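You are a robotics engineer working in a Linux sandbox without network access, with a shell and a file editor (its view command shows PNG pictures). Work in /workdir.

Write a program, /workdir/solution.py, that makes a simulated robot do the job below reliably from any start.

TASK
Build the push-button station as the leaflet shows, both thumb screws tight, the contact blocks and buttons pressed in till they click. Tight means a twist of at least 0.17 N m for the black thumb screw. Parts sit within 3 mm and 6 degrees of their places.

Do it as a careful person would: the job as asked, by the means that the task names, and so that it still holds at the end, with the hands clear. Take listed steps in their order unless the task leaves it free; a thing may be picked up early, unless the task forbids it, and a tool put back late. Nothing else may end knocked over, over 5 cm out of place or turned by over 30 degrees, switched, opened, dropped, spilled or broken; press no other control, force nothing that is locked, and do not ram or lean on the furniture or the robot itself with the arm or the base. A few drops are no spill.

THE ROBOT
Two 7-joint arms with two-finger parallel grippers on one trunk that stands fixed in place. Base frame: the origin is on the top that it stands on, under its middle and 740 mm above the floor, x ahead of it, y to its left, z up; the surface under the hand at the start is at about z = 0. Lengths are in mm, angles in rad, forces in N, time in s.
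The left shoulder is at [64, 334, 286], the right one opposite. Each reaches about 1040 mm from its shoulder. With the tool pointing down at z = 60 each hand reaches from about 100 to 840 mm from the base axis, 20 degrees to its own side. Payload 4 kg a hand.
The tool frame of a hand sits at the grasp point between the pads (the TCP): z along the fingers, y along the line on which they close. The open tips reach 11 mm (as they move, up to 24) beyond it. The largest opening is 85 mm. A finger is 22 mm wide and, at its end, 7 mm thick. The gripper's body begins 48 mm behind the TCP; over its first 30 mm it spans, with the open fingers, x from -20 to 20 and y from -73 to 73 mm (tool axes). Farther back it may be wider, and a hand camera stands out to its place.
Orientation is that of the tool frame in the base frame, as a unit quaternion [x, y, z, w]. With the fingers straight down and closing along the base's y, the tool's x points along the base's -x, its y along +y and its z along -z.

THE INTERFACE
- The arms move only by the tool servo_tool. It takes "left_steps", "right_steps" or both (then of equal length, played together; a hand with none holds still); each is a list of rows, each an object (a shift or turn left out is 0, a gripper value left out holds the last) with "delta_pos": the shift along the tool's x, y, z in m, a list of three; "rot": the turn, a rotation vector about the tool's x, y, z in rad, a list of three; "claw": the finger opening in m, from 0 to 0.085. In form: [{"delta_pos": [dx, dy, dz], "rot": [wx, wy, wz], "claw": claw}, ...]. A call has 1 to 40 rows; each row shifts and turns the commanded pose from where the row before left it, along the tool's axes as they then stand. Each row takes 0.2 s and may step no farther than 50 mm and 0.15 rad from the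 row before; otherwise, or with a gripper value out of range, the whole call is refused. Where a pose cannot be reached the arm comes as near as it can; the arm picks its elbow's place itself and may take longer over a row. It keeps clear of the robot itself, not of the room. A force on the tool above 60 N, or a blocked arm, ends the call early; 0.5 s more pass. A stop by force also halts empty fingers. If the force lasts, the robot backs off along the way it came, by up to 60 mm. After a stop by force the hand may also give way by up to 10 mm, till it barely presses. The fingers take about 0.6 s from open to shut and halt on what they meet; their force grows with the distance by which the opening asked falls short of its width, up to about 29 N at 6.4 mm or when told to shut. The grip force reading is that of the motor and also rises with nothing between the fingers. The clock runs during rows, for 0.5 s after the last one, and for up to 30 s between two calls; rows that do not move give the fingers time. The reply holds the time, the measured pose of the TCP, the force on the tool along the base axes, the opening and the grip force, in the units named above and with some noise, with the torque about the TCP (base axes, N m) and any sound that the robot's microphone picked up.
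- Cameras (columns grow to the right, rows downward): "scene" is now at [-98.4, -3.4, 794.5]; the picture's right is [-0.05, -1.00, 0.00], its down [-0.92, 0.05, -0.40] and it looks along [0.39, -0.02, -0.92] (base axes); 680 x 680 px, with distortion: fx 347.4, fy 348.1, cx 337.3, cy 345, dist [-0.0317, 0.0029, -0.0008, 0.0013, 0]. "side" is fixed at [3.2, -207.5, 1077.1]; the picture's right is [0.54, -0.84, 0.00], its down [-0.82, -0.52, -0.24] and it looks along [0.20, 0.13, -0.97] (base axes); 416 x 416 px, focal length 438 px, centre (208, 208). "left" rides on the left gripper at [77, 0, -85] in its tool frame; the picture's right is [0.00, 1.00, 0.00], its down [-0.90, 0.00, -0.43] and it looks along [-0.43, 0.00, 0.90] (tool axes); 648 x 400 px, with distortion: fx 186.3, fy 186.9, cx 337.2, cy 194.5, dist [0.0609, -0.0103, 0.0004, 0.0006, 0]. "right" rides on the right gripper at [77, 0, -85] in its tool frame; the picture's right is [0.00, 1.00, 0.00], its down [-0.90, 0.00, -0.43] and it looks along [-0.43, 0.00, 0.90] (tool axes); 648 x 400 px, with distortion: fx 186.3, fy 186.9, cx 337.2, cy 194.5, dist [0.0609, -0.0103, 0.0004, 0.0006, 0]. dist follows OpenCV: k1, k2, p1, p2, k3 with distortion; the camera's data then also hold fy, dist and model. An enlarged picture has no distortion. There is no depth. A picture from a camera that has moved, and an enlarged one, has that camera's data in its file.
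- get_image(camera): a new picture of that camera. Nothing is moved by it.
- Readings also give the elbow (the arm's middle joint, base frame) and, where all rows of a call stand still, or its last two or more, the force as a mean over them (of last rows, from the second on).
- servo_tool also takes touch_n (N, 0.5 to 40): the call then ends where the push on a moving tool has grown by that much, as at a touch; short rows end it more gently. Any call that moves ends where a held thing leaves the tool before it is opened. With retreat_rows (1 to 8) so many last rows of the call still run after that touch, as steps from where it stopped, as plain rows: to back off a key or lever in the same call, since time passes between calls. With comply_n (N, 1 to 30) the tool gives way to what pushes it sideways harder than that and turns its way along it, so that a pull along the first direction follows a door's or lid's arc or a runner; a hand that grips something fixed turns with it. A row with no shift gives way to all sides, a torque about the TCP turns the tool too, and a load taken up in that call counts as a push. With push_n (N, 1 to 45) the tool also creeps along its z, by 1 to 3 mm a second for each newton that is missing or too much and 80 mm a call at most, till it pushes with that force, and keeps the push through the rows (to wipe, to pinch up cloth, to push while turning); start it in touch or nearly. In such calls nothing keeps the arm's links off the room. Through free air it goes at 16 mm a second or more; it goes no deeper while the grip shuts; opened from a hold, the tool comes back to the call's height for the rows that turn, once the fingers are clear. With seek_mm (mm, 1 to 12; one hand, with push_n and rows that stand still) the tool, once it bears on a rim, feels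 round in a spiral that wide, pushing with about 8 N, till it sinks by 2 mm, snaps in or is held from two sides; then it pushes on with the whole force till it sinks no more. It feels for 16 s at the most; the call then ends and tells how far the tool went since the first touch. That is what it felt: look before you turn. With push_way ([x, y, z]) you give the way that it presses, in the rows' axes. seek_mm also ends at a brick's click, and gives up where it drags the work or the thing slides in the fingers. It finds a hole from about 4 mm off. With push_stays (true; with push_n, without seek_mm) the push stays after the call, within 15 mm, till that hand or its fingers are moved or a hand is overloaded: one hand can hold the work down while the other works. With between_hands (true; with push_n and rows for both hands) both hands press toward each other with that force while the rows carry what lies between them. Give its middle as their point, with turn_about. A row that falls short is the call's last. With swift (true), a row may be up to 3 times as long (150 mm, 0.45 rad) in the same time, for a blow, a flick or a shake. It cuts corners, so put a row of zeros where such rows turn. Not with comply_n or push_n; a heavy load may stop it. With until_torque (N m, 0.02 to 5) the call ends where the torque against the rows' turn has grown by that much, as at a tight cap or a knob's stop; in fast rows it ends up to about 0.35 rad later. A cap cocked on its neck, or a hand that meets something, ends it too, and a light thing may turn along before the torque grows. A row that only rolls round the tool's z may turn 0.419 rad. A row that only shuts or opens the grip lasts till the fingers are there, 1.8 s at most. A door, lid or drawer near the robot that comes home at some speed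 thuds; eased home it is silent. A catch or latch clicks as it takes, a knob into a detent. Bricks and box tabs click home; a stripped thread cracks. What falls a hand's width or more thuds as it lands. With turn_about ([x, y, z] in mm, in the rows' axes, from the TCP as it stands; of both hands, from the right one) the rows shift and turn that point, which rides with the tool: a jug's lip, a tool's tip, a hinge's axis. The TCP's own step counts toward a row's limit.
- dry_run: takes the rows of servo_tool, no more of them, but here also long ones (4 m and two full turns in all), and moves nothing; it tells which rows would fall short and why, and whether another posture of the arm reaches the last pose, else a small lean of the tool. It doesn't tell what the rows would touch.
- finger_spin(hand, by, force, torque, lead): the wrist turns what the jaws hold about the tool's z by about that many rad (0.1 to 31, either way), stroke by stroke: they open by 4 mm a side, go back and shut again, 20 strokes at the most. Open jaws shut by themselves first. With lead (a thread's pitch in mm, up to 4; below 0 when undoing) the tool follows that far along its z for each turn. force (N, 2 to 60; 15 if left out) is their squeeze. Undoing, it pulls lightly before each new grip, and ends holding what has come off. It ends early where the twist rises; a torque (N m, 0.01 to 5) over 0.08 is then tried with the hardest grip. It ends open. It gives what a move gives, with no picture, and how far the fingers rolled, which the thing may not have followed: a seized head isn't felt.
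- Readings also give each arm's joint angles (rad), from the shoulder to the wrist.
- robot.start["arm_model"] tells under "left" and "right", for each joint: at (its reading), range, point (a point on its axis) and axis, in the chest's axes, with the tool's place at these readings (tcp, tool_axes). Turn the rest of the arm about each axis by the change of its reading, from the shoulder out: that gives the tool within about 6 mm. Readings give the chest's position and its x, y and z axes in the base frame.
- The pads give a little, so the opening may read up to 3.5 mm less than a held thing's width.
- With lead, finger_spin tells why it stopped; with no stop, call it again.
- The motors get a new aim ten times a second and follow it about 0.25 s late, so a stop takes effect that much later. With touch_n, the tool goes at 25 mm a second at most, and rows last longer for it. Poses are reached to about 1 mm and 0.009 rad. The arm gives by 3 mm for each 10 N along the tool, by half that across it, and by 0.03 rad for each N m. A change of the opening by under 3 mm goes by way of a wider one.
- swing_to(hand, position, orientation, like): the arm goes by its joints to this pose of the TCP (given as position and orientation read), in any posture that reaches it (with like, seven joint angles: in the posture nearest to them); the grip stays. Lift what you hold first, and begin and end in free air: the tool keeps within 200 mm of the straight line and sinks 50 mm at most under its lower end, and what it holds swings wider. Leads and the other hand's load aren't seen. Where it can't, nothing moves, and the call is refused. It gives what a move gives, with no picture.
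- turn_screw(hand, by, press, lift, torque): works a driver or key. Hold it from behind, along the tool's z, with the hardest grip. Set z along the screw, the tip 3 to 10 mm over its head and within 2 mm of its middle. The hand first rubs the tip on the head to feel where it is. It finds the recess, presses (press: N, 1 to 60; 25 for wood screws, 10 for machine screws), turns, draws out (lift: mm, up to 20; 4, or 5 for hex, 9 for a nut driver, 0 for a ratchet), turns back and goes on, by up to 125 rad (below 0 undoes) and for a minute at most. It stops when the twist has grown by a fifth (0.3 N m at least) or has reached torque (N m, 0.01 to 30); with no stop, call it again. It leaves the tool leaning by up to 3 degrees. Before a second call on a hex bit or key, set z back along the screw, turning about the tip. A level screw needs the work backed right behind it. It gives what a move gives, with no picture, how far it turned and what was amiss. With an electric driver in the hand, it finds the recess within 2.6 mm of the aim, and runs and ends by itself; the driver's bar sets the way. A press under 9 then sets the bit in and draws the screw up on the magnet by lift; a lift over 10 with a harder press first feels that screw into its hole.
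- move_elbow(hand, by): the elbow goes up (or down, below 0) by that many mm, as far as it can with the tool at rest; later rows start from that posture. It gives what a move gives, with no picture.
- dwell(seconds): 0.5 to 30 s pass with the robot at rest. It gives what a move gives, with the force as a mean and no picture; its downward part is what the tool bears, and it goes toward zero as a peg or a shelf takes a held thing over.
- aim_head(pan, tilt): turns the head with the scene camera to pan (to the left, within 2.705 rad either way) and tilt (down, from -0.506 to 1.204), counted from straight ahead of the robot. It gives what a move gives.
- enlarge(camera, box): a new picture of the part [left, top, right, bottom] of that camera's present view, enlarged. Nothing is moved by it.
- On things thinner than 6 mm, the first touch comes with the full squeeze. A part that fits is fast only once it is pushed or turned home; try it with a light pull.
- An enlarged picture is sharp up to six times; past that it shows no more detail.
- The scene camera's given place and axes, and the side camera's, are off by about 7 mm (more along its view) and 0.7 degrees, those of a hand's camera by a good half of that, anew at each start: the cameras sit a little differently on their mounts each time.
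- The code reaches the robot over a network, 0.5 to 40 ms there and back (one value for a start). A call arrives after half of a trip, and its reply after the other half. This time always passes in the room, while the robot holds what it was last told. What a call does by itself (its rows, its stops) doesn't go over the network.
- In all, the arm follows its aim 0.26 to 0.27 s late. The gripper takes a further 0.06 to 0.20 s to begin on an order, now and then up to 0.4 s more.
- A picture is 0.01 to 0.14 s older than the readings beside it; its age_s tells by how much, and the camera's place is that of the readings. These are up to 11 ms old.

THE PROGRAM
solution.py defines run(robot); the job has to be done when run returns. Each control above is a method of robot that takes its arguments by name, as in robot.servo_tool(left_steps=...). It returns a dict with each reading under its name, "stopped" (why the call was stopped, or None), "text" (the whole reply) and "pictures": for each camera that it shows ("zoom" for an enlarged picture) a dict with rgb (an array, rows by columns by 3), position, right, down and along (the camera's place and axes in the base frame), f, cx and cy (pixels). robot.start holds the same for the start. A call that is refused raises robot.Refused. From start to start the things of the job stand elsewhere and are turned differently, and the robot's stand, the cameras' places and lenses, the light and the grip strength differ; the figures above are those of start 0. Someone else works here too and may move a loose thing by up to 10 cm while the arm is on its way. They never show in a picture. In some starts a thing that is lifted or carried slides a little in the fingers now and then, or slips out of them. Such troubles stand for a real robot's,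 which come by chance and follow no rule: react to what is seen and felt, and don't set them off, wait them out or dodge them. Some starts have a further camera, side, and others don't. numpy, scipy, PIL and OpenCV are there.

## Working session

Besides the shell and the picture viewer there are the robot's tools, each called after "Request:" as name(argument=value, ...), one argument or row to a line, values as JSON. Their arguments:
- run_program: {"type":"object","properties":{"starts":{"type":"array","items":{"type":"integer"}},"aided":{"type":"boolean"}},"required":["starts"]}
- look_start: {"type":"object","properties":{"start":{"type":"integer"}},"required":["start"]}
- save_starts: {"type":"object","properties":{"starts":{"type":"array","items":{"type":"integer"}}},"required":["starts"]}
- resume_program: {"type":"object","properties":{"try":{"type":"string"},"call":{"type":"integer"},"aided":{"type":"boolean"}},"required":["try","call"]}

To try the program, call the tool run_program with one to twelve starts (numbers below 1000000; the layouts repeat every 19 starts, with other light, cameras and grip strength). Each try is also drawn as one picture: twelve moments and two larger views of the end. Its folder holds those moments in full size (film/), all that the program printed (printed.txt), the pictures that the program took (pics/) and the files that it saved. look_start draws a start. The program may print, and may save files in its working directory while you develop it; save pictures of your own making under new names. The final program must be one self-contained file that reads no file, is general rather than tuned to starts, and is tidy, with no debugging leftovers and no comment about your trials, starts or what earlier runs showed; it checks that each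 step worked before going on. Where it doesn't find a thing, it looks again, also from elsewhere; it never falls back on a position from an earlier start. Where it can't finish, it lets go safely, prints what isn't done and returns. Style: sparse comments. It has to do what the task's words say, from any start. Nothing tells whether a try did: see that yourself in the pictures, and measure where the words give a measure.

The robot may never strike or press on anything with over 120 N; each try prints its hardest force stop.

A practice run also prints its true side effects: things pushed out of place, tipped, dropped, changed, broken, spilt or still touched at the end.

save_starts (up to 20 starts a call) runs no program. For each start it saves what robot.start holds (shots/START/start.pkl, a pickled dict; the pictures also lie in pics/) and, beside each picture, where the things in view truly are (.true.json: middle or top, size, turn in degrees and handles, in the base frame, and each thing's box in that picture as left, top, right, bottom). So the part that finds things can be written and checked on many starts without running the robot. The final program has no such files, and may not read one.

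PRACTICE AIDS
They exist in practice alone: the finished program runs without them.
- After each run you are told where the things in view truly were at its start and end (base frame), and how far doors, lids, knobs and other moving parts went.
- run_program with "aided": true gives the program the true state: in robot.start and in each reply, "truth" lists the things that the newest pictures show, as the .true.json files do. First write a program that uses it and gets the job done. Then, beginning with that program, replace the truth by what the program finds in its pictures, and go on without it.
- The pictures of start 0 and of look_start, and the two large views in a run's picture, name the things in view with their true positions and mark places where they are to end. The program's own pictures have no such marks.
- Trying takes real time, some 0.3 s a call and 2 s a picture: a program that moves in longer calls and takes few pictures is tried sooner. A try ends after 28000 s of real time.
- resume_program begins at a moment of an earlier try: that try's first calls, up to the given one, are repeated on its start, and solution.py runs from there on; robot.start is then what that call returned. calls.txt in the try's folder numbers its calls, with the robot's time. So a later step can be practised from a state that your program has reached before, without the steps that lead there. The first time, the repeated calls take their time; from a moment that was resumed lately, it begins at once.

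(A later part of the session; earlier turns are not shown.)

View /workdir/dev/out.png

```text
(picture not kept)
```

```bash
cd /workdir && cat src/30_vision.py
```

```text
# ---------------------------------------------------------------- pictures

def camera_pose(picture):
    return pose(picture["position"], np.transpose([picture["right"], picture["down"], picture["along"]]))


def twist(x):
    return shift(*x[:3]) @ turn(*x[3:6])


def box_planes(boxes):
    normals = np.r_[np.eye(3), -np.eye(3)]
    return np.array([np.c_[normals, np.r_[high, -low]][np.arange(18) % 6] for low, high in boxes])


def ramp(x, low, high):
    return np.clip((x - low) / (high - low), 0, 1)


def tones(rgb):
    """Red and blue against green, and brightness, all as logarithms."""
    r, g, b = cv2.split(np.log(rgb.astype(np.float32) + 8))
    return cv2.merge([r - g, b - g, np.maximum(np.maximum(r, g), b)])


def table_tone(tone, guess, share):
    tone = tone[::3, ::3].reshape(-1, 3)
    for window in ([0.17, 0.13, 0.8], [0.07, 0.06, 0.7]):
        close = (np.abs(tone - guess) < window).all(1)
        if close.mean() > share:
            guess = np.median(tone[close], axis=0)
    return guess


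def paint_maps(rgb, table):
    """How much each pixel looks like each paint, from 0 to 1, with the green table top as the reference."""
    tone = tones(cv2.GaussianBlur(rgb, (0, 0), 0.6))
    p, q, light = cv2.split(tone - np.float32([table[0] + 0.3, table[1] + 0.13, table_tone(tone, table, 0.15)[2]]))
    lit, neutral = ramp(light, -1.3, -0.9), ramp(np.hypot(p, 1.3 * q), 0.2, 0.13)
    maps = {"red": ramp(p, 0.25, 0.5) * ramp(q + 0.6 * p, -0.1, 0.1) * lit,
            "green": ramp(-q, 0.2, 0.32) * ramp(-p, 0.05, 0.2) * lit,
            "blue": ramp(q, 0.1, 0.25) * lit,
            "yellow": ramp(-q, 0.4, 0.6) * ramp(p, 0, 0.1) * ramp(-q - p, 0, 0.2),
            "wood": ramp(np.hypot(p - 0.11, 0.7 * (q + 0.27)), 0.14, 0.09) * lit,
            "table": ramp(np.hypot(0.6 * (p + 0.3), q + 0.13), 0.12, 0.07) * lit,
            "pale": neutral * ramp(light, -0.8, -0.5)}
    dark = ramp(-light, 0.55, 0.85) * (1 - np.maximum(np.maximum(maps["red"], maps["green"]), maps["blue"]))
    black = np.maximum(dark, 0.55 * neutral * ramp(light, 0.5, 0))
    return {**maps, "black": black, "dark": dark, "leaflet": 1 - maps["table"]}


class Camera:
    def __init__(self, picture, base):
        self.mount = inv(base) @ camera_pose(picture)
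        self.f, self.centre = picture["f"], np.array([picture["cx"], picture["cy"]])
        self.size = np.array(picture["rgb"].shape[1::-1])
        self.table = table_tone(tones(picture["rgb"]), np.array([-0.3, -0.17, 4.8]), 0.05)


class View:
    """An enlarged picture. Its camera sits on the base: a hand's tool frame, or the head.

    width is that hand's opening; blind lists solids of the robot that may be in the way.
    """

    def __init__(self, picture, camera, base, width=None, blind=()):
        self.rgb, self.f, self.centre = picture["rgb"], picture["f"], np.array([picture["cx"], picture["cy"]])
        self.camera, self.base, self.width, self.blind = camera, base, width, blind
        self.size = np.array(self.rgb.shape[1::-1])

    @property
    def T(self):
        return self.base @ self.camera.mount

    def project(self, local):
        return local[..., :2] / np.maximum(local[..., 2:], 1) * self.f + self.centre

    def pixels(self, points):
        return self.project(apply(inv(self.T), points))

    def grain(self, point):
        """Millimetres to the pixel at this point."""
        return max(apply(inv(self.T), point)[2], 30) / self.f

    def ground(self, pixels, z):
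        rays = lifted((np.reshape(pixels, (-1, 2)) - self.centre) / self.f, 1) @ self.T[:3, :3].T
        return self.T[:3, 3] + rays * ((z - self.T[2, 3]) / np.minimum(rays[:, 2], -1e-3))[:, None]

    def inside(self, pixels, margin=3):
        return ((pixels > margin) & (pixels < self.size - 1 - margin)).all(-1)

    def covered(self, points, things):
        """Which points the hand or these things hide."""
        eye, mask = self.T[:3, 3], np.zeros(len(points), bool)
        solids = [(thing.T, thing.shape.planes) for thing in things]
        if self.width is not None:
            solids.append((self.base, box_planes(hand_boxes(round(self.width))[:8])))
        for T, planes in solids:
            mask |= hidden(planes, apply(inv(T), eye), apply(inv(T), points))
        if len(self.blind):
            columns, rows = np.clip(self.pixels(points), 0, self.size - 1).astype(int).T
            mask |= self.silhouette(self.blind)[rows, columns]
        return mask

    def silhouette(self, solids, scale=1.0):
        """The mask of some convex solids, each given by its corners."""
        mask = np.zeros(np.round(self.size[::-1] * scale).astype(int), np.uint8)
        for corners in solids:
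            local = apply(inv(self.T), corners)
            if local[:, 2].max() > 5:
                pixels = np.clip((self.project(local[local[:, 2] > 5]) + 0.5) * scale - 0.5, -2e4, 2e4)
                cv2.fillConvexPoly(mask, cv2.convexHull(np.round(pixels).astype(np.int32)), 1)
        return mask > 0

    @property
    def robot(self):
        hand = [] if self.width is None else apply(self.base, hand_boxes(round(self.width))[:8, CORNERS, [0, 1, 2]])
        return [*hand, *self.blind]

    @cached_property
    def slopes(self):
        smooth = cv2.GaussianBlur(self.rgb.astype(np.float32), (0, 0), 1.0)
        return [cv2.Sobel(smooth, -1, dx, 1 - dx, scale=1 / 8) for dx in (1, 0)]

    @cached_property
    def noise(self):
        return float(np.median(np.linalg.norm(self.slopes[0][::3, ::3], axis=2)))


class Marks:
    """The picture's edges that lie near a shape's edges."""

    def __init__(self, view, shape, T, reach, others=()):
        relative = inv(view.T) @ T
        rows = shape.edges(inv(relative)[:3, 3])
        local = apply(relative, rows[:, :3])
        pixels = view.project(local)
        along = view.project(local + 0.1 * rows[:, 3:6] @ relative[:3, :3].T) - pixels
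        keep = view.inside(pixels) & (local[:, 2] > 20) & (np.linalg.norm(along, axis=1) * local[:, 2] > 0.03 * view.f)
        keep[keep] = ~view.covered(apply(T, rows[keep, :3]), others)
        self.view, self.rows, self.share = view, rows[keep], keep.mean()
        self.pixels, self.normals = pixels[keep], unit(along[keep]) @ [[0, 1], [-1, 0]]
        self.grain = view.grain(apply(T, shape.middle))
        self.offsets, self.strengths = np.zeros((0, 1)), np.zeros((0, 1))
        if keep.any():
            self.find_edges(int(np.clip(reach / self.grain, 4, 40)))

    def find_edges(self, span):
        steps = np.arange(-span, span + 1)
        spots = (self.pixels[:, None] + steps[:, None] * self.normals[:, None]).astype(np.float32)
        dx, dy = (cv2.remap(slope, spots, None, cv2.INTER_LINEAR) for slope in self.view.slopes)
        nx, ny = self.normals.T[:, :, None, None].astype(np.float32)
        across, along = np.linalg.norm(dx * nx + dy * ny, axis=2), np.linalg.norm(dy * nx - dx * ny, axis=2)
        before, here, after = across[:, :-2], across[:, 1:-1], across[:, 2:]
        floor = 0.7 + 1.8 * self.view.noise
        peaks = (here >= before) & (here > after) & (here > floor) & (here > 1.6 * along[:, 1:-1])
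        offsets = steps[1:-1] + 0.5 * (before - after) / np.minimum(before - 2 * here + after, -1e-6)
        strengths = np.where(peaks, np.sqrt(np.clip((here - floor) / 8, 0, 1)), 0)
        best = np.argsort(-strengths, axis=1)[:, :6]
        self.offsets = np.take_along_axis(np.where(peaks, offsets, 0), best, 1) * self.grain
        self.strengths = np.take_along_axis(strengths, best, 1)

    def places(self, relative):
        """How far each edge point lies across its edge from where it was sought."""
        pixels = self.view.project(apply(relative, self.rows[:, :3]))
        return ((pixels - self.pixels) * self.normals).sum(1) * self.grain

    def pull(self, places, blur):
        """Each point's distance from the edges next to it, and how likely it is to have one."""
        gaps = self.offsets - places[:, None]
        weights = self.strengths * np.exp(-0.5 * (gaps / max(blur, 0.9 * self.grain)) ** 2)
        total = weights.sum(1)
        return (weights * gaps).sum(1) / (total + 1e-9), total / (total + 0.2)

    def support(self, relative):
        gaps = np.abs(self.offsets - self.places(relative)[:, None])
        return np.minimum(1.8 * self.strengths * (gaps < max(0.4, 1.3 * self.grain)), 1).max(1)


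def align(sights, model, spread, blur=1.2):
    """Fit parameters so that edges meet edges.

    sights lists (view, shape, things in the way); model(x) gives for each of them the camera's pose
    and the shape's pose; spread is how far each parameter may be from zero.
    Returns the parameters and the share of edge points that the pictures bear out in each sight.
    """
    def relatives(x):
        return [inv(camera) @ T for camera, T in model(x)]

    x, spread = np.zeros(len(spread)), np.array(spread, float)
    for blurs in (blur * np.array([1, 1, 0.8, 0.8, 0.6, 0.6]), np.geomspace(max(blur / 2, 0.3), 0.2, 7)):
        marks = [Marks(view, shape, view.T @ relative, 3 * blurs[0], others)
                 for (view, shape, others), relative in zip(sights, relatives(x))]
        places = lambda x: [m.places(relative) for m, relative in zip(marks, relatives(x))]
        now = places(x)
        start, base = x.copy(), np.concatenate(now)
        J = np.transpose([np.concatenate(places(x + 0.01 * step)) - base for step in np.diag(spread)]) * 100
        for width in blurs:
            gaps, weights = map(np.concatenate, zip(*(m.pull(p, width) for m, p in zip(marks, now))))
            weights = weights / np.concatenate([np.full(len(m.rows), max(width, m.grain) ** 2 * 6) for m in marks])
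            x = x + spread * np.linalg.solve(J.T * weights @ J + np.eye(len(x)), J.T @ (weights * gaps) - x / spread)
            now = np.split(base + J @ ((x - start) / spread), np.cumsum([len(m.rows) for m in marks])[:-1])
    return x, [m.support(relative).sum() / max(len(m.rows), 25) for m, relative in zip(marks, relatives(x))]


def refine(views, shape, T, spread=(5, 5, 5, 0.2, 0.2, 0.2), others=(), blur=1.2):
    """The pose near T that fits these views best, and its support in each. The spread is in the base's axes."""
    middle = shift(*apply(T, shape.middle))
    moved = lambda x: middle @ twist(x) @ inv(middle) @ T
    x, support = align([(view, shape, others) for view in views], lambda x: [(view.T, moved(x)) for view in views],
                       spread, blur)
    return moved(x), support


class Clues:
    """Coarse maps of a view on which many poses can be scored at once."""

    def __init__(self, view, point, grain, others=()):
        self.view, self.depth = view, view.grain(point) * view.f
        self.scale = min(view.grain(point) / grain, 1.0)
        self.unit = grain / 0.6
        self.size = np.round(view.size * self.scale).astype(int)
        self.free = ~view.silhouette([*view.robot, *others], self.scale)
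        small = cv2.resize(view.rgb, tuple(self.size), interpolation=cv2.INTER_AREA)
        self.paints = paint_maps(small, view.camera.table)
        small = cv2.GaussianBlur(np.log(small.astype(np.float32) + 30), (0, 0), 0.6)
        dx, dy = (cv2.Sobel(small, -1, d, 1 - d, scale=1000 / 8) for d in (1, 0))
        best = (dx * dx + dy * dy).argmax(2)[..., None]
        dx, dy = (np.take_along_axis(d, best, 2)[..., 0] for d in (dx, dy))
        edges = (cv2.Canny(dx.astype(np.int16), dy.astype(np.int16), 14, 28, L2gradient=True) > 0) & self.free
        angle = np.arctan2(dx, -dy)
        self.gaps = [cv2.distanceTransform(np.uint8(~edges | (np.abs(np.cos(angle - way)) < 0.92)), cv2.DIST_L2, 3)
                     for way in np.arange(8) * np.pi / 8]
        self.maps = {}

    def framed(self, maps):
        return np.pad(np.int8(100 * np.array(maps) * self.free), ((0, 0), (1, 1), (1, 1)))

    def nearness(self, blur):
        if blur not in self.maps:
            maps = (1 / (1 + (np.minimum(gap, 99) / blur) ** 2) for gap in self.gaps)
            self.maps[blur] = self.framed([near - 0.15 - 0.6 * cv2.blur(near, (31, 31)) for near in maps])
        return self.maps[blur]

    def colouring(self, colour):
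        if colour not in self.maps:
            self.maps[colour] = self.framed([2 * self.paints.get(paint, self.paints["pale"]) - 1 for paint in (colour, *PAINTS[1:])])
        return self.maps[colour]

    def spots(self, local):
        pixels = np.clip((self.view.project(local) + 0.5) * self.scale + 1, 0, self.size + 1).astype(int)
        return pixels[..., 1], pixels[..., 0]

    def score(self, kind, axes, middles, blur):
        """The evidence for each pose: in colours (square millimetres), and in edges (weighted to match)."""
        skin, paints, area, points, ways, length = SHAPES[kind].aspects
        camera = self.view.T
        turns = (axes.transpose(0, 2, 1) @ camera[:3, :3]).astype(np.float32)
        places = ((middles - camera[:3, 3]) @ camera[:3, :3]).astype(np.float32)[:, None]
        sight = (-(turns @ places.transpose(0, 2, 1))[..., 0] @ SIGHTS.T).argmax(1)
        size = self.depth / np.maximum(places[:, 0, 2], 30)
        colours = self.colouring(kind.split()[0])[(paints[sight], *self.spots(skin[sight] @ turns + places))]
        local, along = points[sight] @ turns + places, ways[sight] @ turns
        along = along[..., :2] * local[..., 2:] - local[..., :2] * along[..., 2:]
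        bins = np.round(np.arctan2(along[..., 1], along[..., 0]) * (8 / np.pi)).astype(int) % 8
        edges = self.nearness(blur)[(bins, *self.spots(local))]
        return colours.mean(1) / 100 * area[sight] * size ** 2, edges.mean(1) / 20 * length[sight] * size * self.unit


def search(clues, kind, starts, moves, turns, heights=None, keep=3):
    """The best-scoring poses near the given ones, by a random search whose steps shrink.

    moves and turns are the first steps along and about the base's axes. With heights, each pose is
    slid along its line of sight till its lowest point lies in that range.
    """
    shape, eye, random = SHAPES[kind], clues.view.T[:3, 3], np.random.default_rng(0)
    corners = (shape.corners - shape.middle)[::1 + len(shape.corners) // 48]

    def scored(axes, middles, blur):
        if heights is not None:
            lowest = middles[:, 2] + (axes[:, 2] @ corners.T).min(1)
            middles = middles + (eye - middles) * ((np.clip(lowest, *heights) - lowest) / (eye[2] - middles[:, 2]))[:, None]
        return axes, middles, sum(clues.score(kind, axes, middles, blur))

    starts = np.array(starts)
    axes, middles, scores = scored(starts[:, :3, :3], starts[:, :3, :3] @ shape.middle + starts[:, :3, 3], 5)
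    for size, blur, count in ((1, 5, 24), (0.8, 5, 24), (0.6, 3, 16), (0.45, 3, 12), (0.35, 3, 10),
                              (0.25, 1.5, 8), (0.2, 1.5, 6), (0.15, 1.5, 5), (0.1, 1.5, 4)):
        chosen = distinct(shape, axes, middles, scores, count, 3 * size * clues.unit + 1)
        tries = 600 // len(chosen)
        steps = random.normal(size=(len(chosen), tries, 6)) * size * random.uniform(0.3, 1, (len(chosen), tries, 1))
        steps[:, 0], steps[:, 1::2, 3:5] = 0, 0
        spun = Rotation.from_rotvec((steps[..., 3:] * turns).reshape(-1, 3)).as_matrix()
        axes, middles, scores = scored(spun @ axes[chosen].repeat(tries, 0),
                                       (middles[chosen, None] + steps[..., :3] * moves).reshape(-1, 3), blur)
        best = scores.reshape(-1, tries).argmax(1) + np.arange(len(chosen)) * tries
        axes, middles, scores = axes[best], middles[best], scores[best]
    return [pose(middles[i] - axes[i] @ shape.middle, axes[i]) for i in distinct(shape, axes, middles, scores, keep, 1.5)]


def distinct(shape, axes, middles, scores, count, gap):
    """The best poses that differ from each other."""
    marks = np.c_[middles, 0.6 * shape.radius * axes[:, :, 2], 0.6 * shape.radius * axes[:, :, 0] * (shape.symmetry > 0)]
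    scores, chosen = scores.astype(float), []
    while len(chosen) < count and np.isfinite(scores.max()):
        chosen.append(scores.argmax())
        scores[np.linalg.norm(marks - marks[chosen[-1]], axis=1) < gap] = -np.inf
    return chosen


class Match(Thing):
    """A thing as found in a view, with how well it fits there."""

    def __init__(self, clues, kind, T, spread, others=()):
        T, (self.support,) = refine([clues.view], SHAPES[kind], T, spread, others, 1.2 * clues.unit)
        super().__init__(kind, T)
        scores = {twin: [float(part[0]) for part in clues.score(twin, self.T[None, :3, :3], self.middle[None], 1.5)]
                  for twin in SHAPES if SHAPES[twin] is self.shape}
        self.colour, self.score = scores[kind][0], sum(scores[kind]) * self.support
        self.miscoloured = max(scores.values())[0] > self.colour + 250


def strongest(matches):
    return max(matches, key=lambda match: match.score)


def resting(kind, spot):
    """Poses of a part in all the ways that it can lie, round a spot."""
    shape, sort = SHAPES[kind], kind.split()[-1]
    offsets = 0.4 * shape.radius * np.r_[[[0, 0]], circle(1, sides=6), circle(0.5, sides=3)]
    poses = np.array([turn(z=yaw) @ rest @ shift(*-shape.middle)
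                      for rest in RESTS[sort] for yaw in np.arange(24) * np.pi / 12]).repeat(len(offsets), 0)
    poses[:, :3, 3] += np.resize(lifted(offsets, 0), (len(poses), 3)) + spot
    return poses


def laid(match, clues, others):
    """The match, stood straight on its foot or its head if it nearly does and that fits about as well."""
    axis = match.T[:3, 2] * np.sign(match.T[2, 2])
    if match.sort == "cover" or axis[2] < (0.99 if match.shape.symmetry else 0.96):
        return match
    T = shift(*match.middle) @ turn(*np.cross(axis, [0, 0, 1])) @ shift(*-match.middle) @ match.T
    straight = Match(clues, match.kind, T, (3, 3, 3, 1e-4, 1e-4, 0.1), others)
    foot = straight.T[2, 3] if axis @ match.T[:3, 2] > 0 else straight.corners[:, 2].min()
    rise = min((level - foot for level in (0, BOARD_TOP, PLATE_REST * (match.sort == "plate"))), key=abs)
    if abs(rise) < 3:
        sight = clues.view.T[:3, 3] - straight.middle
        straight = Match(clues, match.kind, shift(*sight * rise / sight[2]) @ straight.T, (2, 2, 0.05, 1e-4, 1e-4, 0.05), others)
    straight.score *= 1.15
    return max(match, straight, key=lambda option: option.score)


def recognise(view, kinds, spot, heights, others=()):
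    """The best matches for a part of one of these kinds that lies about the spot, best first."""
    def fitted(kind, T):
        return laid(Match(clues, kind, T, (3, 3, 3, 0.1, 0.1, 0.1), others), clues, others)

    large = "cover" in kinds
    column, line = np.clip(view.pixels(spot), 0, view.size - 1).astype(int)
    beside = [thing.corners for thing in others if not view.silhouette([thing.corners])[line, column]]
    clues = Clues(view, spot, 1.0 if large else 0.6, beside)
    moves, turns = ([12, 12, 4], [0.15] * 3) if large else ([5, 5, 4], [0.25] * 3)
    matches = [fitted(kind, T) for kind in kinds for T in search(clues, kind, resting(kind, spot), moves, turns, heights, 2)]
    best = strongest(matches)
    if best.shape.symmetry == 1 and 0.4 < best.support < 0.9:
        middle = shift(*best.shape.middle)
        starts = [best.T @ middle @ turn(*flip) @ inv(middle) for flip in np.r_[np.eye(3) * np.pi, [[0, 0, 0]]]]
        matches += [fitted(best.kind, T) for start in starts for T in search(clues, best.kind, [start], [4, 4, 4], [0.1] * 3, heights, 1)]
    return sorted(matches, key=lambda match: -match.score)
```

```bash
cd /workdir && for r in 196 202; do echo "=== $r"; grep -E "PLAN|SABOT|TROUBLE|refresh .*block|adopt.*TAKEN|push 6|== take|confirm" runs/026_start$r/log.txt | awk '$1>=90 && $1<=600' | grep -v " fit at" | cut -c1-130 | awk '{k=$3; if(k==p && k=="PLAN") next; print; p=k}' | head -75; done
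```

```text
=== 196
  90    169 SABOTAGE left green block [ -2.1 -15.9  15.3]
  93    172 TROUBLE dropped on purpose [0.1, 85.3]
 100    186 adopt scene v44 TAKEN green block [316.3  42.1  26.1] t86 s0.54 c583 sc497
 105    194 PLAN green block right cost 0.5/0.0 by [ -0.5 -20.    0. ] 0 slant 0 drag at [316.3  42.1  26.1] 19.6s
 110    212 refresh v49 True green block [307.7  38.9  22.6] t103 s0.92 c380 sc843 moved [-8.6 -3.3 -3.5]
 110    212 PLAN green block right cost 0.3/0.0 by [ -0.3 -12.    0. ] 0 slant 0 drag at [307.7  38.9  22.6] 15.7s
 118    233 push 6  [-49.8  -4.8  60.4] t0.5 y-0.0 F [-0.8 -1.2  5.4] w 0.0 
 119    240 push 6  [-40.   -4.9  60.6] t0.1 y-0.0 F [-1.1  1.5  5.7] w 0.0 
 125    244 refresh v52 True green block [307.8  37.6  24.3] t98 s0.87 c459 sc902 moved [ 0.4 10.7  1.7]
 125    244 PLAN green block right cost 0.5/0.0 by [ -0.5 -20.    0. ] 0 slant 0 drag at [307.8  37.6  24.3] 10.0s
 129    258 refresh v54 True green block [307.8  34.6  22.8] t109 s0.85 c724 sc1079 moved [ 0.1 -2.9 -1.5]
 129    258 PLAN green block right cost 0.3/0.0 by [ -0.3 -12.    0. ] 0 slant 0 drag at [307.8  34.6  22.8] 13.9s
 137    279 push 6  [-46.8  -4.6  62.6] t0.1 y-0.1 F [-1.  -0.4  5.9] w 0.0 
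 138    285 push 6  [-36.2  -4.5  61. ] t0.7 y-0.1 F [0.5 2.5 5.3] w 0.0 
 144    290 refresh v57 True green block [307.9  24.1  26.4] t118 s0.88 c1128 sc1510 moved [0.3 1.5 3.6]
 144    290 PLAN green block left cost 2.1/0.3 w37.1+9 lean nan slant 0 aside at [307.9  24.1  26.4] 0.6s
 149    300 refresh v59 True green block [307.2  35.8  25. ] t88 s0.57 c750 sc678 moved [-0.7 11.7 -1.4]
 149    300 PLAN green block right cost 0.4/0.0 by [ -0.3 -12.    0. ] 0 slant 0 drag at [307.2  35.8  25. ] 14.1s
 154    322 refresh v61 True green block [306.2  28.7  25.6] t94 s0.82 c882 sc1163 moved [-1.  -7.1  0.6]
 154    322 PLAN green block left cost 2.8/1.1 w34.4+6 lean nan slant 0 aside at [306.2  28.7  25.6] 1.6s
 159    333 refresh v63 True green block [307.2  28.5  26.3] t95 s0.94 c309 sc869 moved [ 1.  -0.2  0.7]
 159    333 PLAN green block right cost 2.6/0.9 w34.2+6 lean nan slant 0 aside at [307.2  28.5  26.3] 1.2s
 164    347 refresh v65 True green block [307.1  27.4  27.7] t102 s0.87 c611 sc874 moved [-0.1 -1.1  1.4]
 164    347 PLAN green block left cost 2.4/0.6 w35.8+6 lean nan slant 0 aside at [307.1  27.4  27.7] 0.8s
 169    361 refresh v67 True green block [307.8  35.5  26.2] t87 s0.57 c761 sc671 moved [ 0.7  8.1 -1.5]
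 169    361 PLAN green block right cost 0.3/0.0 by [ -0.3 -12.    0. ] 0 slant 0 drag at [307.8  35.5  26.2] 24.5s
 174    379 refresh v69 True green block [306.4  28.2  24.4] t94 s0.76 c916 sc1157 moved [-1.4 -7.2 -1.8]
 174    379 PLAN green block right cost 2.7/1.0 w34.5+6 lean nan slant 0 aside at [306.4  28.2  24.4] 1.3s
 178    388 refresh v71 True green block [307.   28.7  26.4] t96 s0.90 c761 sc1113 moved [0.6 0.5 2. ]
 178    388 PLAN green block right cost 2.7/1.0 w34.3+6 lean nan slant 0 aside at [307.   28.7  26.4] 1.8s
 179    388 == take 
 183    393 confirm v72 True s0.97 moved [ 0.5  0.1 -0.1]
 207    418 refresh v76 True green block [324.9 202.6  21.2] t90 s0.96 c1101 sc1643 moved [-0.1  1.8 -1.4]
 211    428 refresh v78 True green block [170.9 -17.9  16.7] t0 s0.98 c772 sc1620 moved [0.3 0.6 0. ]
 212    428 == take 
 216    432 confirm v79 True s0.97 moved [-0.1  0.1  0. ]
 242    474 refresh v86 True red block [211.   96.2  16.7] t0 s0.95 c778 sc1573 moved [0.3 0.2 0. ]
 243    474 == take 
 247    478 confirm v87 False s0.04 moved [0. 0. 0.]
 247    478 TROUBLE the red block doesn't lie as it did [60.3, 44.0]
 254    487 adopt scene v89 TAKEN red block [179.8 141.3  16.7] t0 s0.97 c768 sc1848
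 264    508 refresh v94 True red block [180.3 141.3  16.7] t0 s0.96 c764 sc1528 moved [0.5 0.  0. ]
 266    508 == take 
 270    512 confirm v96 True s0.95 moved [-0.2 -0.2  0.1]
 287    529 SABOTAGE middle red block [-0.7  3.  16.8]
 290    532 TROUBLE dropped on purpose [60.3, 0.0]
 297    541 adopt scene v101 TAKEN red block [313.5 -36.   25.6] t122 s0.82 c700 sc1038
 302    549 PLAN red block left cost 2.4/0.2 w43.5+14 lean nan slant 0 aside at [313.5 -36.   25.6] 0.8s
 306    553 refresh v106 True red block [316.1 -36.1  22.5] t120 s0.64 c704 sc714 moved [ 2.6 -0.1 -3.1]
 306    553 PLAN red block left cost 2.8/0.1 w41.1+14 lean nan slant 0 aside at [316.1 -36.1  22.5] 1.5s
 310    566 refresh v108 True red block [310.7 -36.   26.6] t125 s0.92 c652 sc1146 moved [-5.5  0.1  4.1]
 310    566 PLAN red block left cost 2.3/0.1 w44.0+14 lean nan slant 0 aside at [310.7 -36.   26.6] 1.5s
 314    577 refresh v110 False red block [311.9 -40.1  24.9] t117 s0.41 c452 sc295 moved [0. 0. 0.]
 316    577 adopt left v112 TAKEN red block [312.5 -35.4  27.3] t124 s0.83 c546 sc949
 317    577 refresh v113 False red block [316.6 -35.   32.6] t106 s0.36 c599 sc263 moved [0. 0. 0.]
 317    577 PLAN red block left cost 2.2/0.1 w43.2+14 lean nan slant 0 aside at [312.5 -35.4  27.3] 0.9s
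 321    582 refresh v115 True red block [312.6 -35.3  26.7] t123 s0.82 c655 sc1014 moved [ 0.1  0.1 -0.6]
 321    582 PLAN red block left cost 2.3/0.1 w43.1+14 lean nan slant 0 aside at [312.6 -35.3  26.7] 1.4s
 325    594 refresh v117 True red block [309.4 -28.2  26.9] t159 s0.51 c441 sc324 moved [-3.2  7.1  0.2]
 325    594 PLAN red block right cost 15.1/2.4 w33.9+6 lean 150 slant 17 aside at [309.4 -28.2  26.9] 7.2s
 330    609 refresh v119 True red block [313.  -36.8  26.9] t125 s0.86 c628 sc1070 moved [ 3.7 -8.6  0. ]
 330    609 PLAN red block left cost 2.3/0.1 w43.5+14 lean nan slant 0 aside at [313.  -36.8  26.9] 1.8s
 335    624 refresh v121 True red block [312.3 -35.5  27.8] t124 s0.91 c614 sc1113 moved [-0.8  1.3  0.9]
 335    624 PLAN red block left cost 2.2/0.0 w43.2+14 lean nan slant 0 aside at [312.3 -35.5  27.8] 0.8s
 336    624 == take 
 340    628 confirm v122 True s0.93 moved [0.1 0.3 0.3]
 353    642 TROUBLE the red block sits strangely in the fingers [34.9, 59.7]
 366    655 refresh v126 True red block [174.7  58.2  17.2] t89 s0.96 c704 sc1263 moved [ 0.   8.1 -3.4]
 374    671 PLAN red block left cost 4.4/0.0 w21.9+22 lean 60 slant 29 aside at [174.7  58.2  17.2] 1.5s
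 378    679 refresh v132 True red block [174.1  57.9  17.4] t90 s0.97 c556 sc1246 moved [-0.6 -0.3  0.2]
 378    679 PLAN red block left cost 3.9/0.0 w21.9+22 lean 60 slant 30 aside at [174.1  57.9  17.4] 1.1s
 379    679 == take 
 383    684 confirm v133 True s0.96 moved [-0.2 -0.1  0.1]
 404    712 refresh v137 True red block [ 525.3 -399.2   16.7] t0 s0.96 c893 sc1718 moved [0.4 0.3 0.2]
 412    729 refresh v140 True red block [ 525.2 -399.9   16.7] t0 s0.97 c824 sc1631 moved [-0.1 -0.6  0. ]
=== 202
  92    161 TROUBLE dropped on purpose [85.1, 0.1]
  97    165 adopt scene v41 TAKEN green block [305.  -39.7  26.2] t120 s0.81 c895 sc1132
 102    174 PLAN green block left cost 2.1/0.3 w36.9+14 lean nan slant 0 aside at [305.  -39.7  26.2] 1.3s
 106    188 refresh v46 True green block [305.9 -40.   23.8] t116 s0.94 c1144 sc1669 moved [ 0.9 -0.3 -2.4]
 106    188 PLAN green block left cost 2.5/0.7 w36.8+9 lean nan slant 0 aside at [305.9 -40.   23.8] 0.6s
 110    200 refresh v48 True green block [307.2 -37.   24.6] t115 s0.65 c674 sc734 moved [1.3 3.  0.8]
 110    200 PLAN green block left cost 2.2/0.4 w36.7+14 lean nan slant 0 aside at [307.2 -37.   24.6] 2.2s
 114    212 refresh v50 True green block [306.1 -40.5  23.5] t116 s0.92 c1143 sc1627 moved [-1.1 -3.4 -1.1]
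 114    212 PLAN green block left cost 2.6/0.7 w36.8+9 lean nan slant 0 aside at [306.1 -40.5  23.5] 1.9s
 118    224 refresh v52 True green block [306.2 -39.   23.6] t116 s0.91 c753 sc1104 moved [0.  1.4 0.1]
 118    224 PLAN green block left cost 2.4/0.6 w36.8+14 lean nan slant 0 aside at [306.2 -39.   23.6] 0.7s
 119    224 == take 
 123    229 confirm v53 True s0.92 moved [ 0.  -0.   0.3]
 148    257 refresh v57 True green block [550.1 324.   11.6] t90 s0.95 c933 sc1601 moved [ 0.5 -1.1 -4.2]
 153    269 refresh v59 True green block [177.8 193.   16.7] t0 s0.98 c682 sc1553 moved [-0.3 -0.8  0. ]
 154    269 refresh v60 True red block [175.8 138.9  16.6] t0 s0.97 c943 sc2057 moved [-0.4 -0.7 -0. ]
 156    269 == take 
 160    274 confirm v62 True s0.95 moved [-0.  -0.1  0.1]
 202    320 refresh v69 True red block [175.9 138.9  16.7] t0 s0.97 c801 sc1640 moved [ 0.1 -0.   0. ]
 204    320 == take 
 208    325 confirm v71 True s0.95 moved [0.  0.2 0.1]
 226    344 SABOTAGE middle red block [20.9 -1.5 21.6]
 229    348 TROUBLE dropped on purpose [48.7, 0.1]
 234    352 adopt scene v76 TAKEN red block [349.4 -53.7  28.9] t64 s0.87 c988 sc1542
 239    361 PLAN red block right cost 1.9/0.0 w37.2+22 lean nan slant 0 aside at [349.4 -53.7  28.9] 0.6s
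 244    372 refresh v81 True red block [351.9 -55.   23.5] t67 s0.81 c580 sc948 moved [ 2.5 -1.3 -5.4]
 244    372 PLAN red block left cost 2.4/0.5 w36.8+22 lean nan slant 0 aside at [351.9 -55.   23.5] 0.7s
 249    382 refresh v83 False red block [358.6 -48.8  18.1] t89 s0.49 c737 sc558 moved [0. 0. 0.]
 251    382 adopt left v85 TAKEN red block [359.  -52.1  22.3] t100 s0.57 c479 sc464
 252    382 refresh v86 False red block [357.1 -50.5  19.5] t87 s0.47 c613 sc396 moved [0. 0. 0.]
 252    382 PLAN red block left cost 2.6/0.1 w34.8+22 lean nan slant 0 aside at [359.  -52.1  22.3] 1.8s
 256    387 refresh v88 True red block [356.7 -52.8  25.9] t90 s0.57 c815 sc769 moved [-2.2 -0.7  3.7]
 256    387 PLAN red block left cost 1.8/0.2 w33.4+22 lean nan slant 0 aside at [356.7 -52.8  25.9] 0.7s
 257    387 == take 
 261    391 confirm v89 True s0.50 moved [-0.1 -0.2 -0.2]
 269    401 TROUBLE the fingers missed the red block [56.1, 60.4]
 280    417 PLAN red block left cost 1.9/0.2 w33.5+22 lean nan slant 0 aside at [356.6 -53.   25.8] 0.6s
 284    423 refresh v95 True red block [359.5 -53.2  23.6] t95 s0.66 c761 sc739 moved [ 2.9 -0.2 -2.2]
 284    423 PLAN red block right cost 2.3/0.6 w34.9+22 lean nan slant 0 aside at [359.5 -53.2  23.6] 0.9s
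 289    432 refresh v97 True red block [352.7 -56.1  23.8] t68 s0.81 c550 sc963 moved [-6.8 -2.9  0.2]
 289    432 PLAN red block right cost 2.3/0.5 w36.7+22 lean nan slant 0 aside at [352.7 -56.1  23.8] 1.0s
 290    432 == take 
 294    438 confirm v98 True s0.86 moved [-0.3  0.3 -0.1]
 317    471 refresh v102 True red block [ 547.6 -423.9   12.4] t92 s0.91 c868 sc1465 moved [-1.9  1.  -3.5]
 317    471 PLAN red block right cost 9.3/0.0 w33.9+22 lean 90 slant 3 aside at [ 547.6 -423.9   12.4] 1.3s
 321    480 refresh v104 True red block [ 552.7 -428.6   11.8] t88 s0.63 c730 sc713 moved [ 5.1 -4.7 -0.5]
 321    480 PLAN red block right cost 5.5/0.1 w33.9+14 lean 60 slant 28 aside at [ 552.7 -428.6   11.8] 2.1s
 325    489 refresh v106 True red block [ 548.9 -424.3   10.5] t88 s0.92 c1281 sc1765 moved [-3.8  4.3 -1.3]
 325    489 PLAN red block right cost 9.5/0.1 w33.9+14 lean 90 slant 2 aside at [ 548.9 -424.3   10.5] 0.9s
 329    498 refresh v108 True red block [ 551.8 -428.5   10.5] t88 s0.67 c745 sc808 moved [ 2.9 -4.2  0. ]
 329    498 PLAN red block right cost 6.4/1.0 w33.9+6 lean 60 slant 29 aside at [ 551.8 -428.5   10.5] 1.0s
 333    507 refresh v110 True red block [ 548.9 -424.8   10.5] t88 s0.95 c1291 sc1858 moved [-2.9  3.7 -0.1]
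 333    507 PLAN red block right cost 9.5/0.1 w33.9+14 lean 90 slant 2 aside at [ 548.9 -424.8   10.5] 2.2s
 337    516 refresh v112 True red block [ 551.5 -426.3   11.4] t76 s0.63 c790 sc747 moved [ 2.5 -1.5  0.9]
 337    516 PLAN red block right cost 4.9/0.4 w33.9+9 lean 45 slant 31 aside at [ 551.5 -426.3   11.4] 3.5s
 341    526 refresh v114 True red block [ 548.5 -424.2   11.1] t88 s0.97 c1240 sc1783 moved [-3.   2.  -0.3]
 341    526 PLAN red block right cost 9.4/0.0 w33.9+14 lean 90 slant 2 aside at [ 548.5 -424.2   11.1] 1.8s
 345    534 refresh v116 True red block [ 551.7 -426.5   11.6] t76 s0.60 c734 sc667 moved [ 3.2 -2.3  0.5]
 345    534 PLAN red block right cost 4.8/0.3 w33.9+9 lean 45 slant 31 aside at [ 551.7 -426.5   11.6] 4.6s
 349    544 refresh v118 True red block [ 548.4 -424.4   10.9] t88 s0.96 c1215 sc1722 moved [-3.3  2.1 -0.7]
 349    544 PLAN red block right cost 9.4/0.0 w33.9+14 lean 90 slant 2 aside at [ 548.4 -424.4   10.9] 1.9s
 353    552 refresh v120 True red block [ 550.7 -426.5    9.8] t77 s0.64 c802 sc752 moved [ 2.3 -2.1 -1. ]
 353    552 PLAN red block right cost 4.9/0.5 w33.9+9 lean 45 slant 32 aside at [ 550.7 -426.5    9.8] 3.0s
 357    562 refresh v122 True red block [ 548.7 -424.1   11. ] t88 s1.00 c1259 sc1869 moved [-1.9  2.4  1.1]
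 357    562 PLAN red block right cost 9.4/0.0 w33.9+14 lean 90 slant 2 aside at [ 548.7 -424.1   11. ] 1.9s
 361    569 refresh v124 True red block [ 552.5 -428.8   11.3] t88 s0.68 c805 sc877 moved [ 3.8 -4.7  0.3]
 361    569 PLAN red block right cost 5.7/0.3 w33.9+9 lean 60 slant 28 aside at [ 552.5 -428.8   11.3] 1.5s
 365    578 refresh v126 True red block [ 548.8 -424.8   10.4] t88 s0.96 c1289 sc1865 moved [-3.7  4.  -0.9]
 365    578 PLAN red block right cost 9.5/0.1 w33.9+14 lean 90 slant 2 aside at [ 548.8 -424.8   10.4] 1.3s
 369    588 refresh v128 False red block [ 556.4 -430.3   26.4] t69 s0.43 c1080 sc586 moved [0. 0. 0.]
 371    588 adopt right v130 TAKEN red block [ 551.3 -425.8   11. ] t75 s0.68 c627 sc660
 372    588 refresh v131 False red block [ 556.4 -429.9   25.5] t71 s0.46 c1023 sc583 moved [0. 0. 0.]
 372    588 PLAN red block right cost 4.9/0.5 w33.9+9 lean 45 slant 30 aside at [ 551.3 -425.8   11. ] 3.4s
 376    598 refresh v133 True red block [ 548.9 -424.5   10.6] t88 s0.89 c1235 sc1655 moved [-2.5  1.3 -0.4]
 376    598 TROUBLE there is no way to take the red block [59.9, 60.0]
```

```bash
cd /workdir && python dev/vw.py 026_start202 104 112 106 83 88 97 -s 0.7 -c 2
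```

```text
(no output)
```

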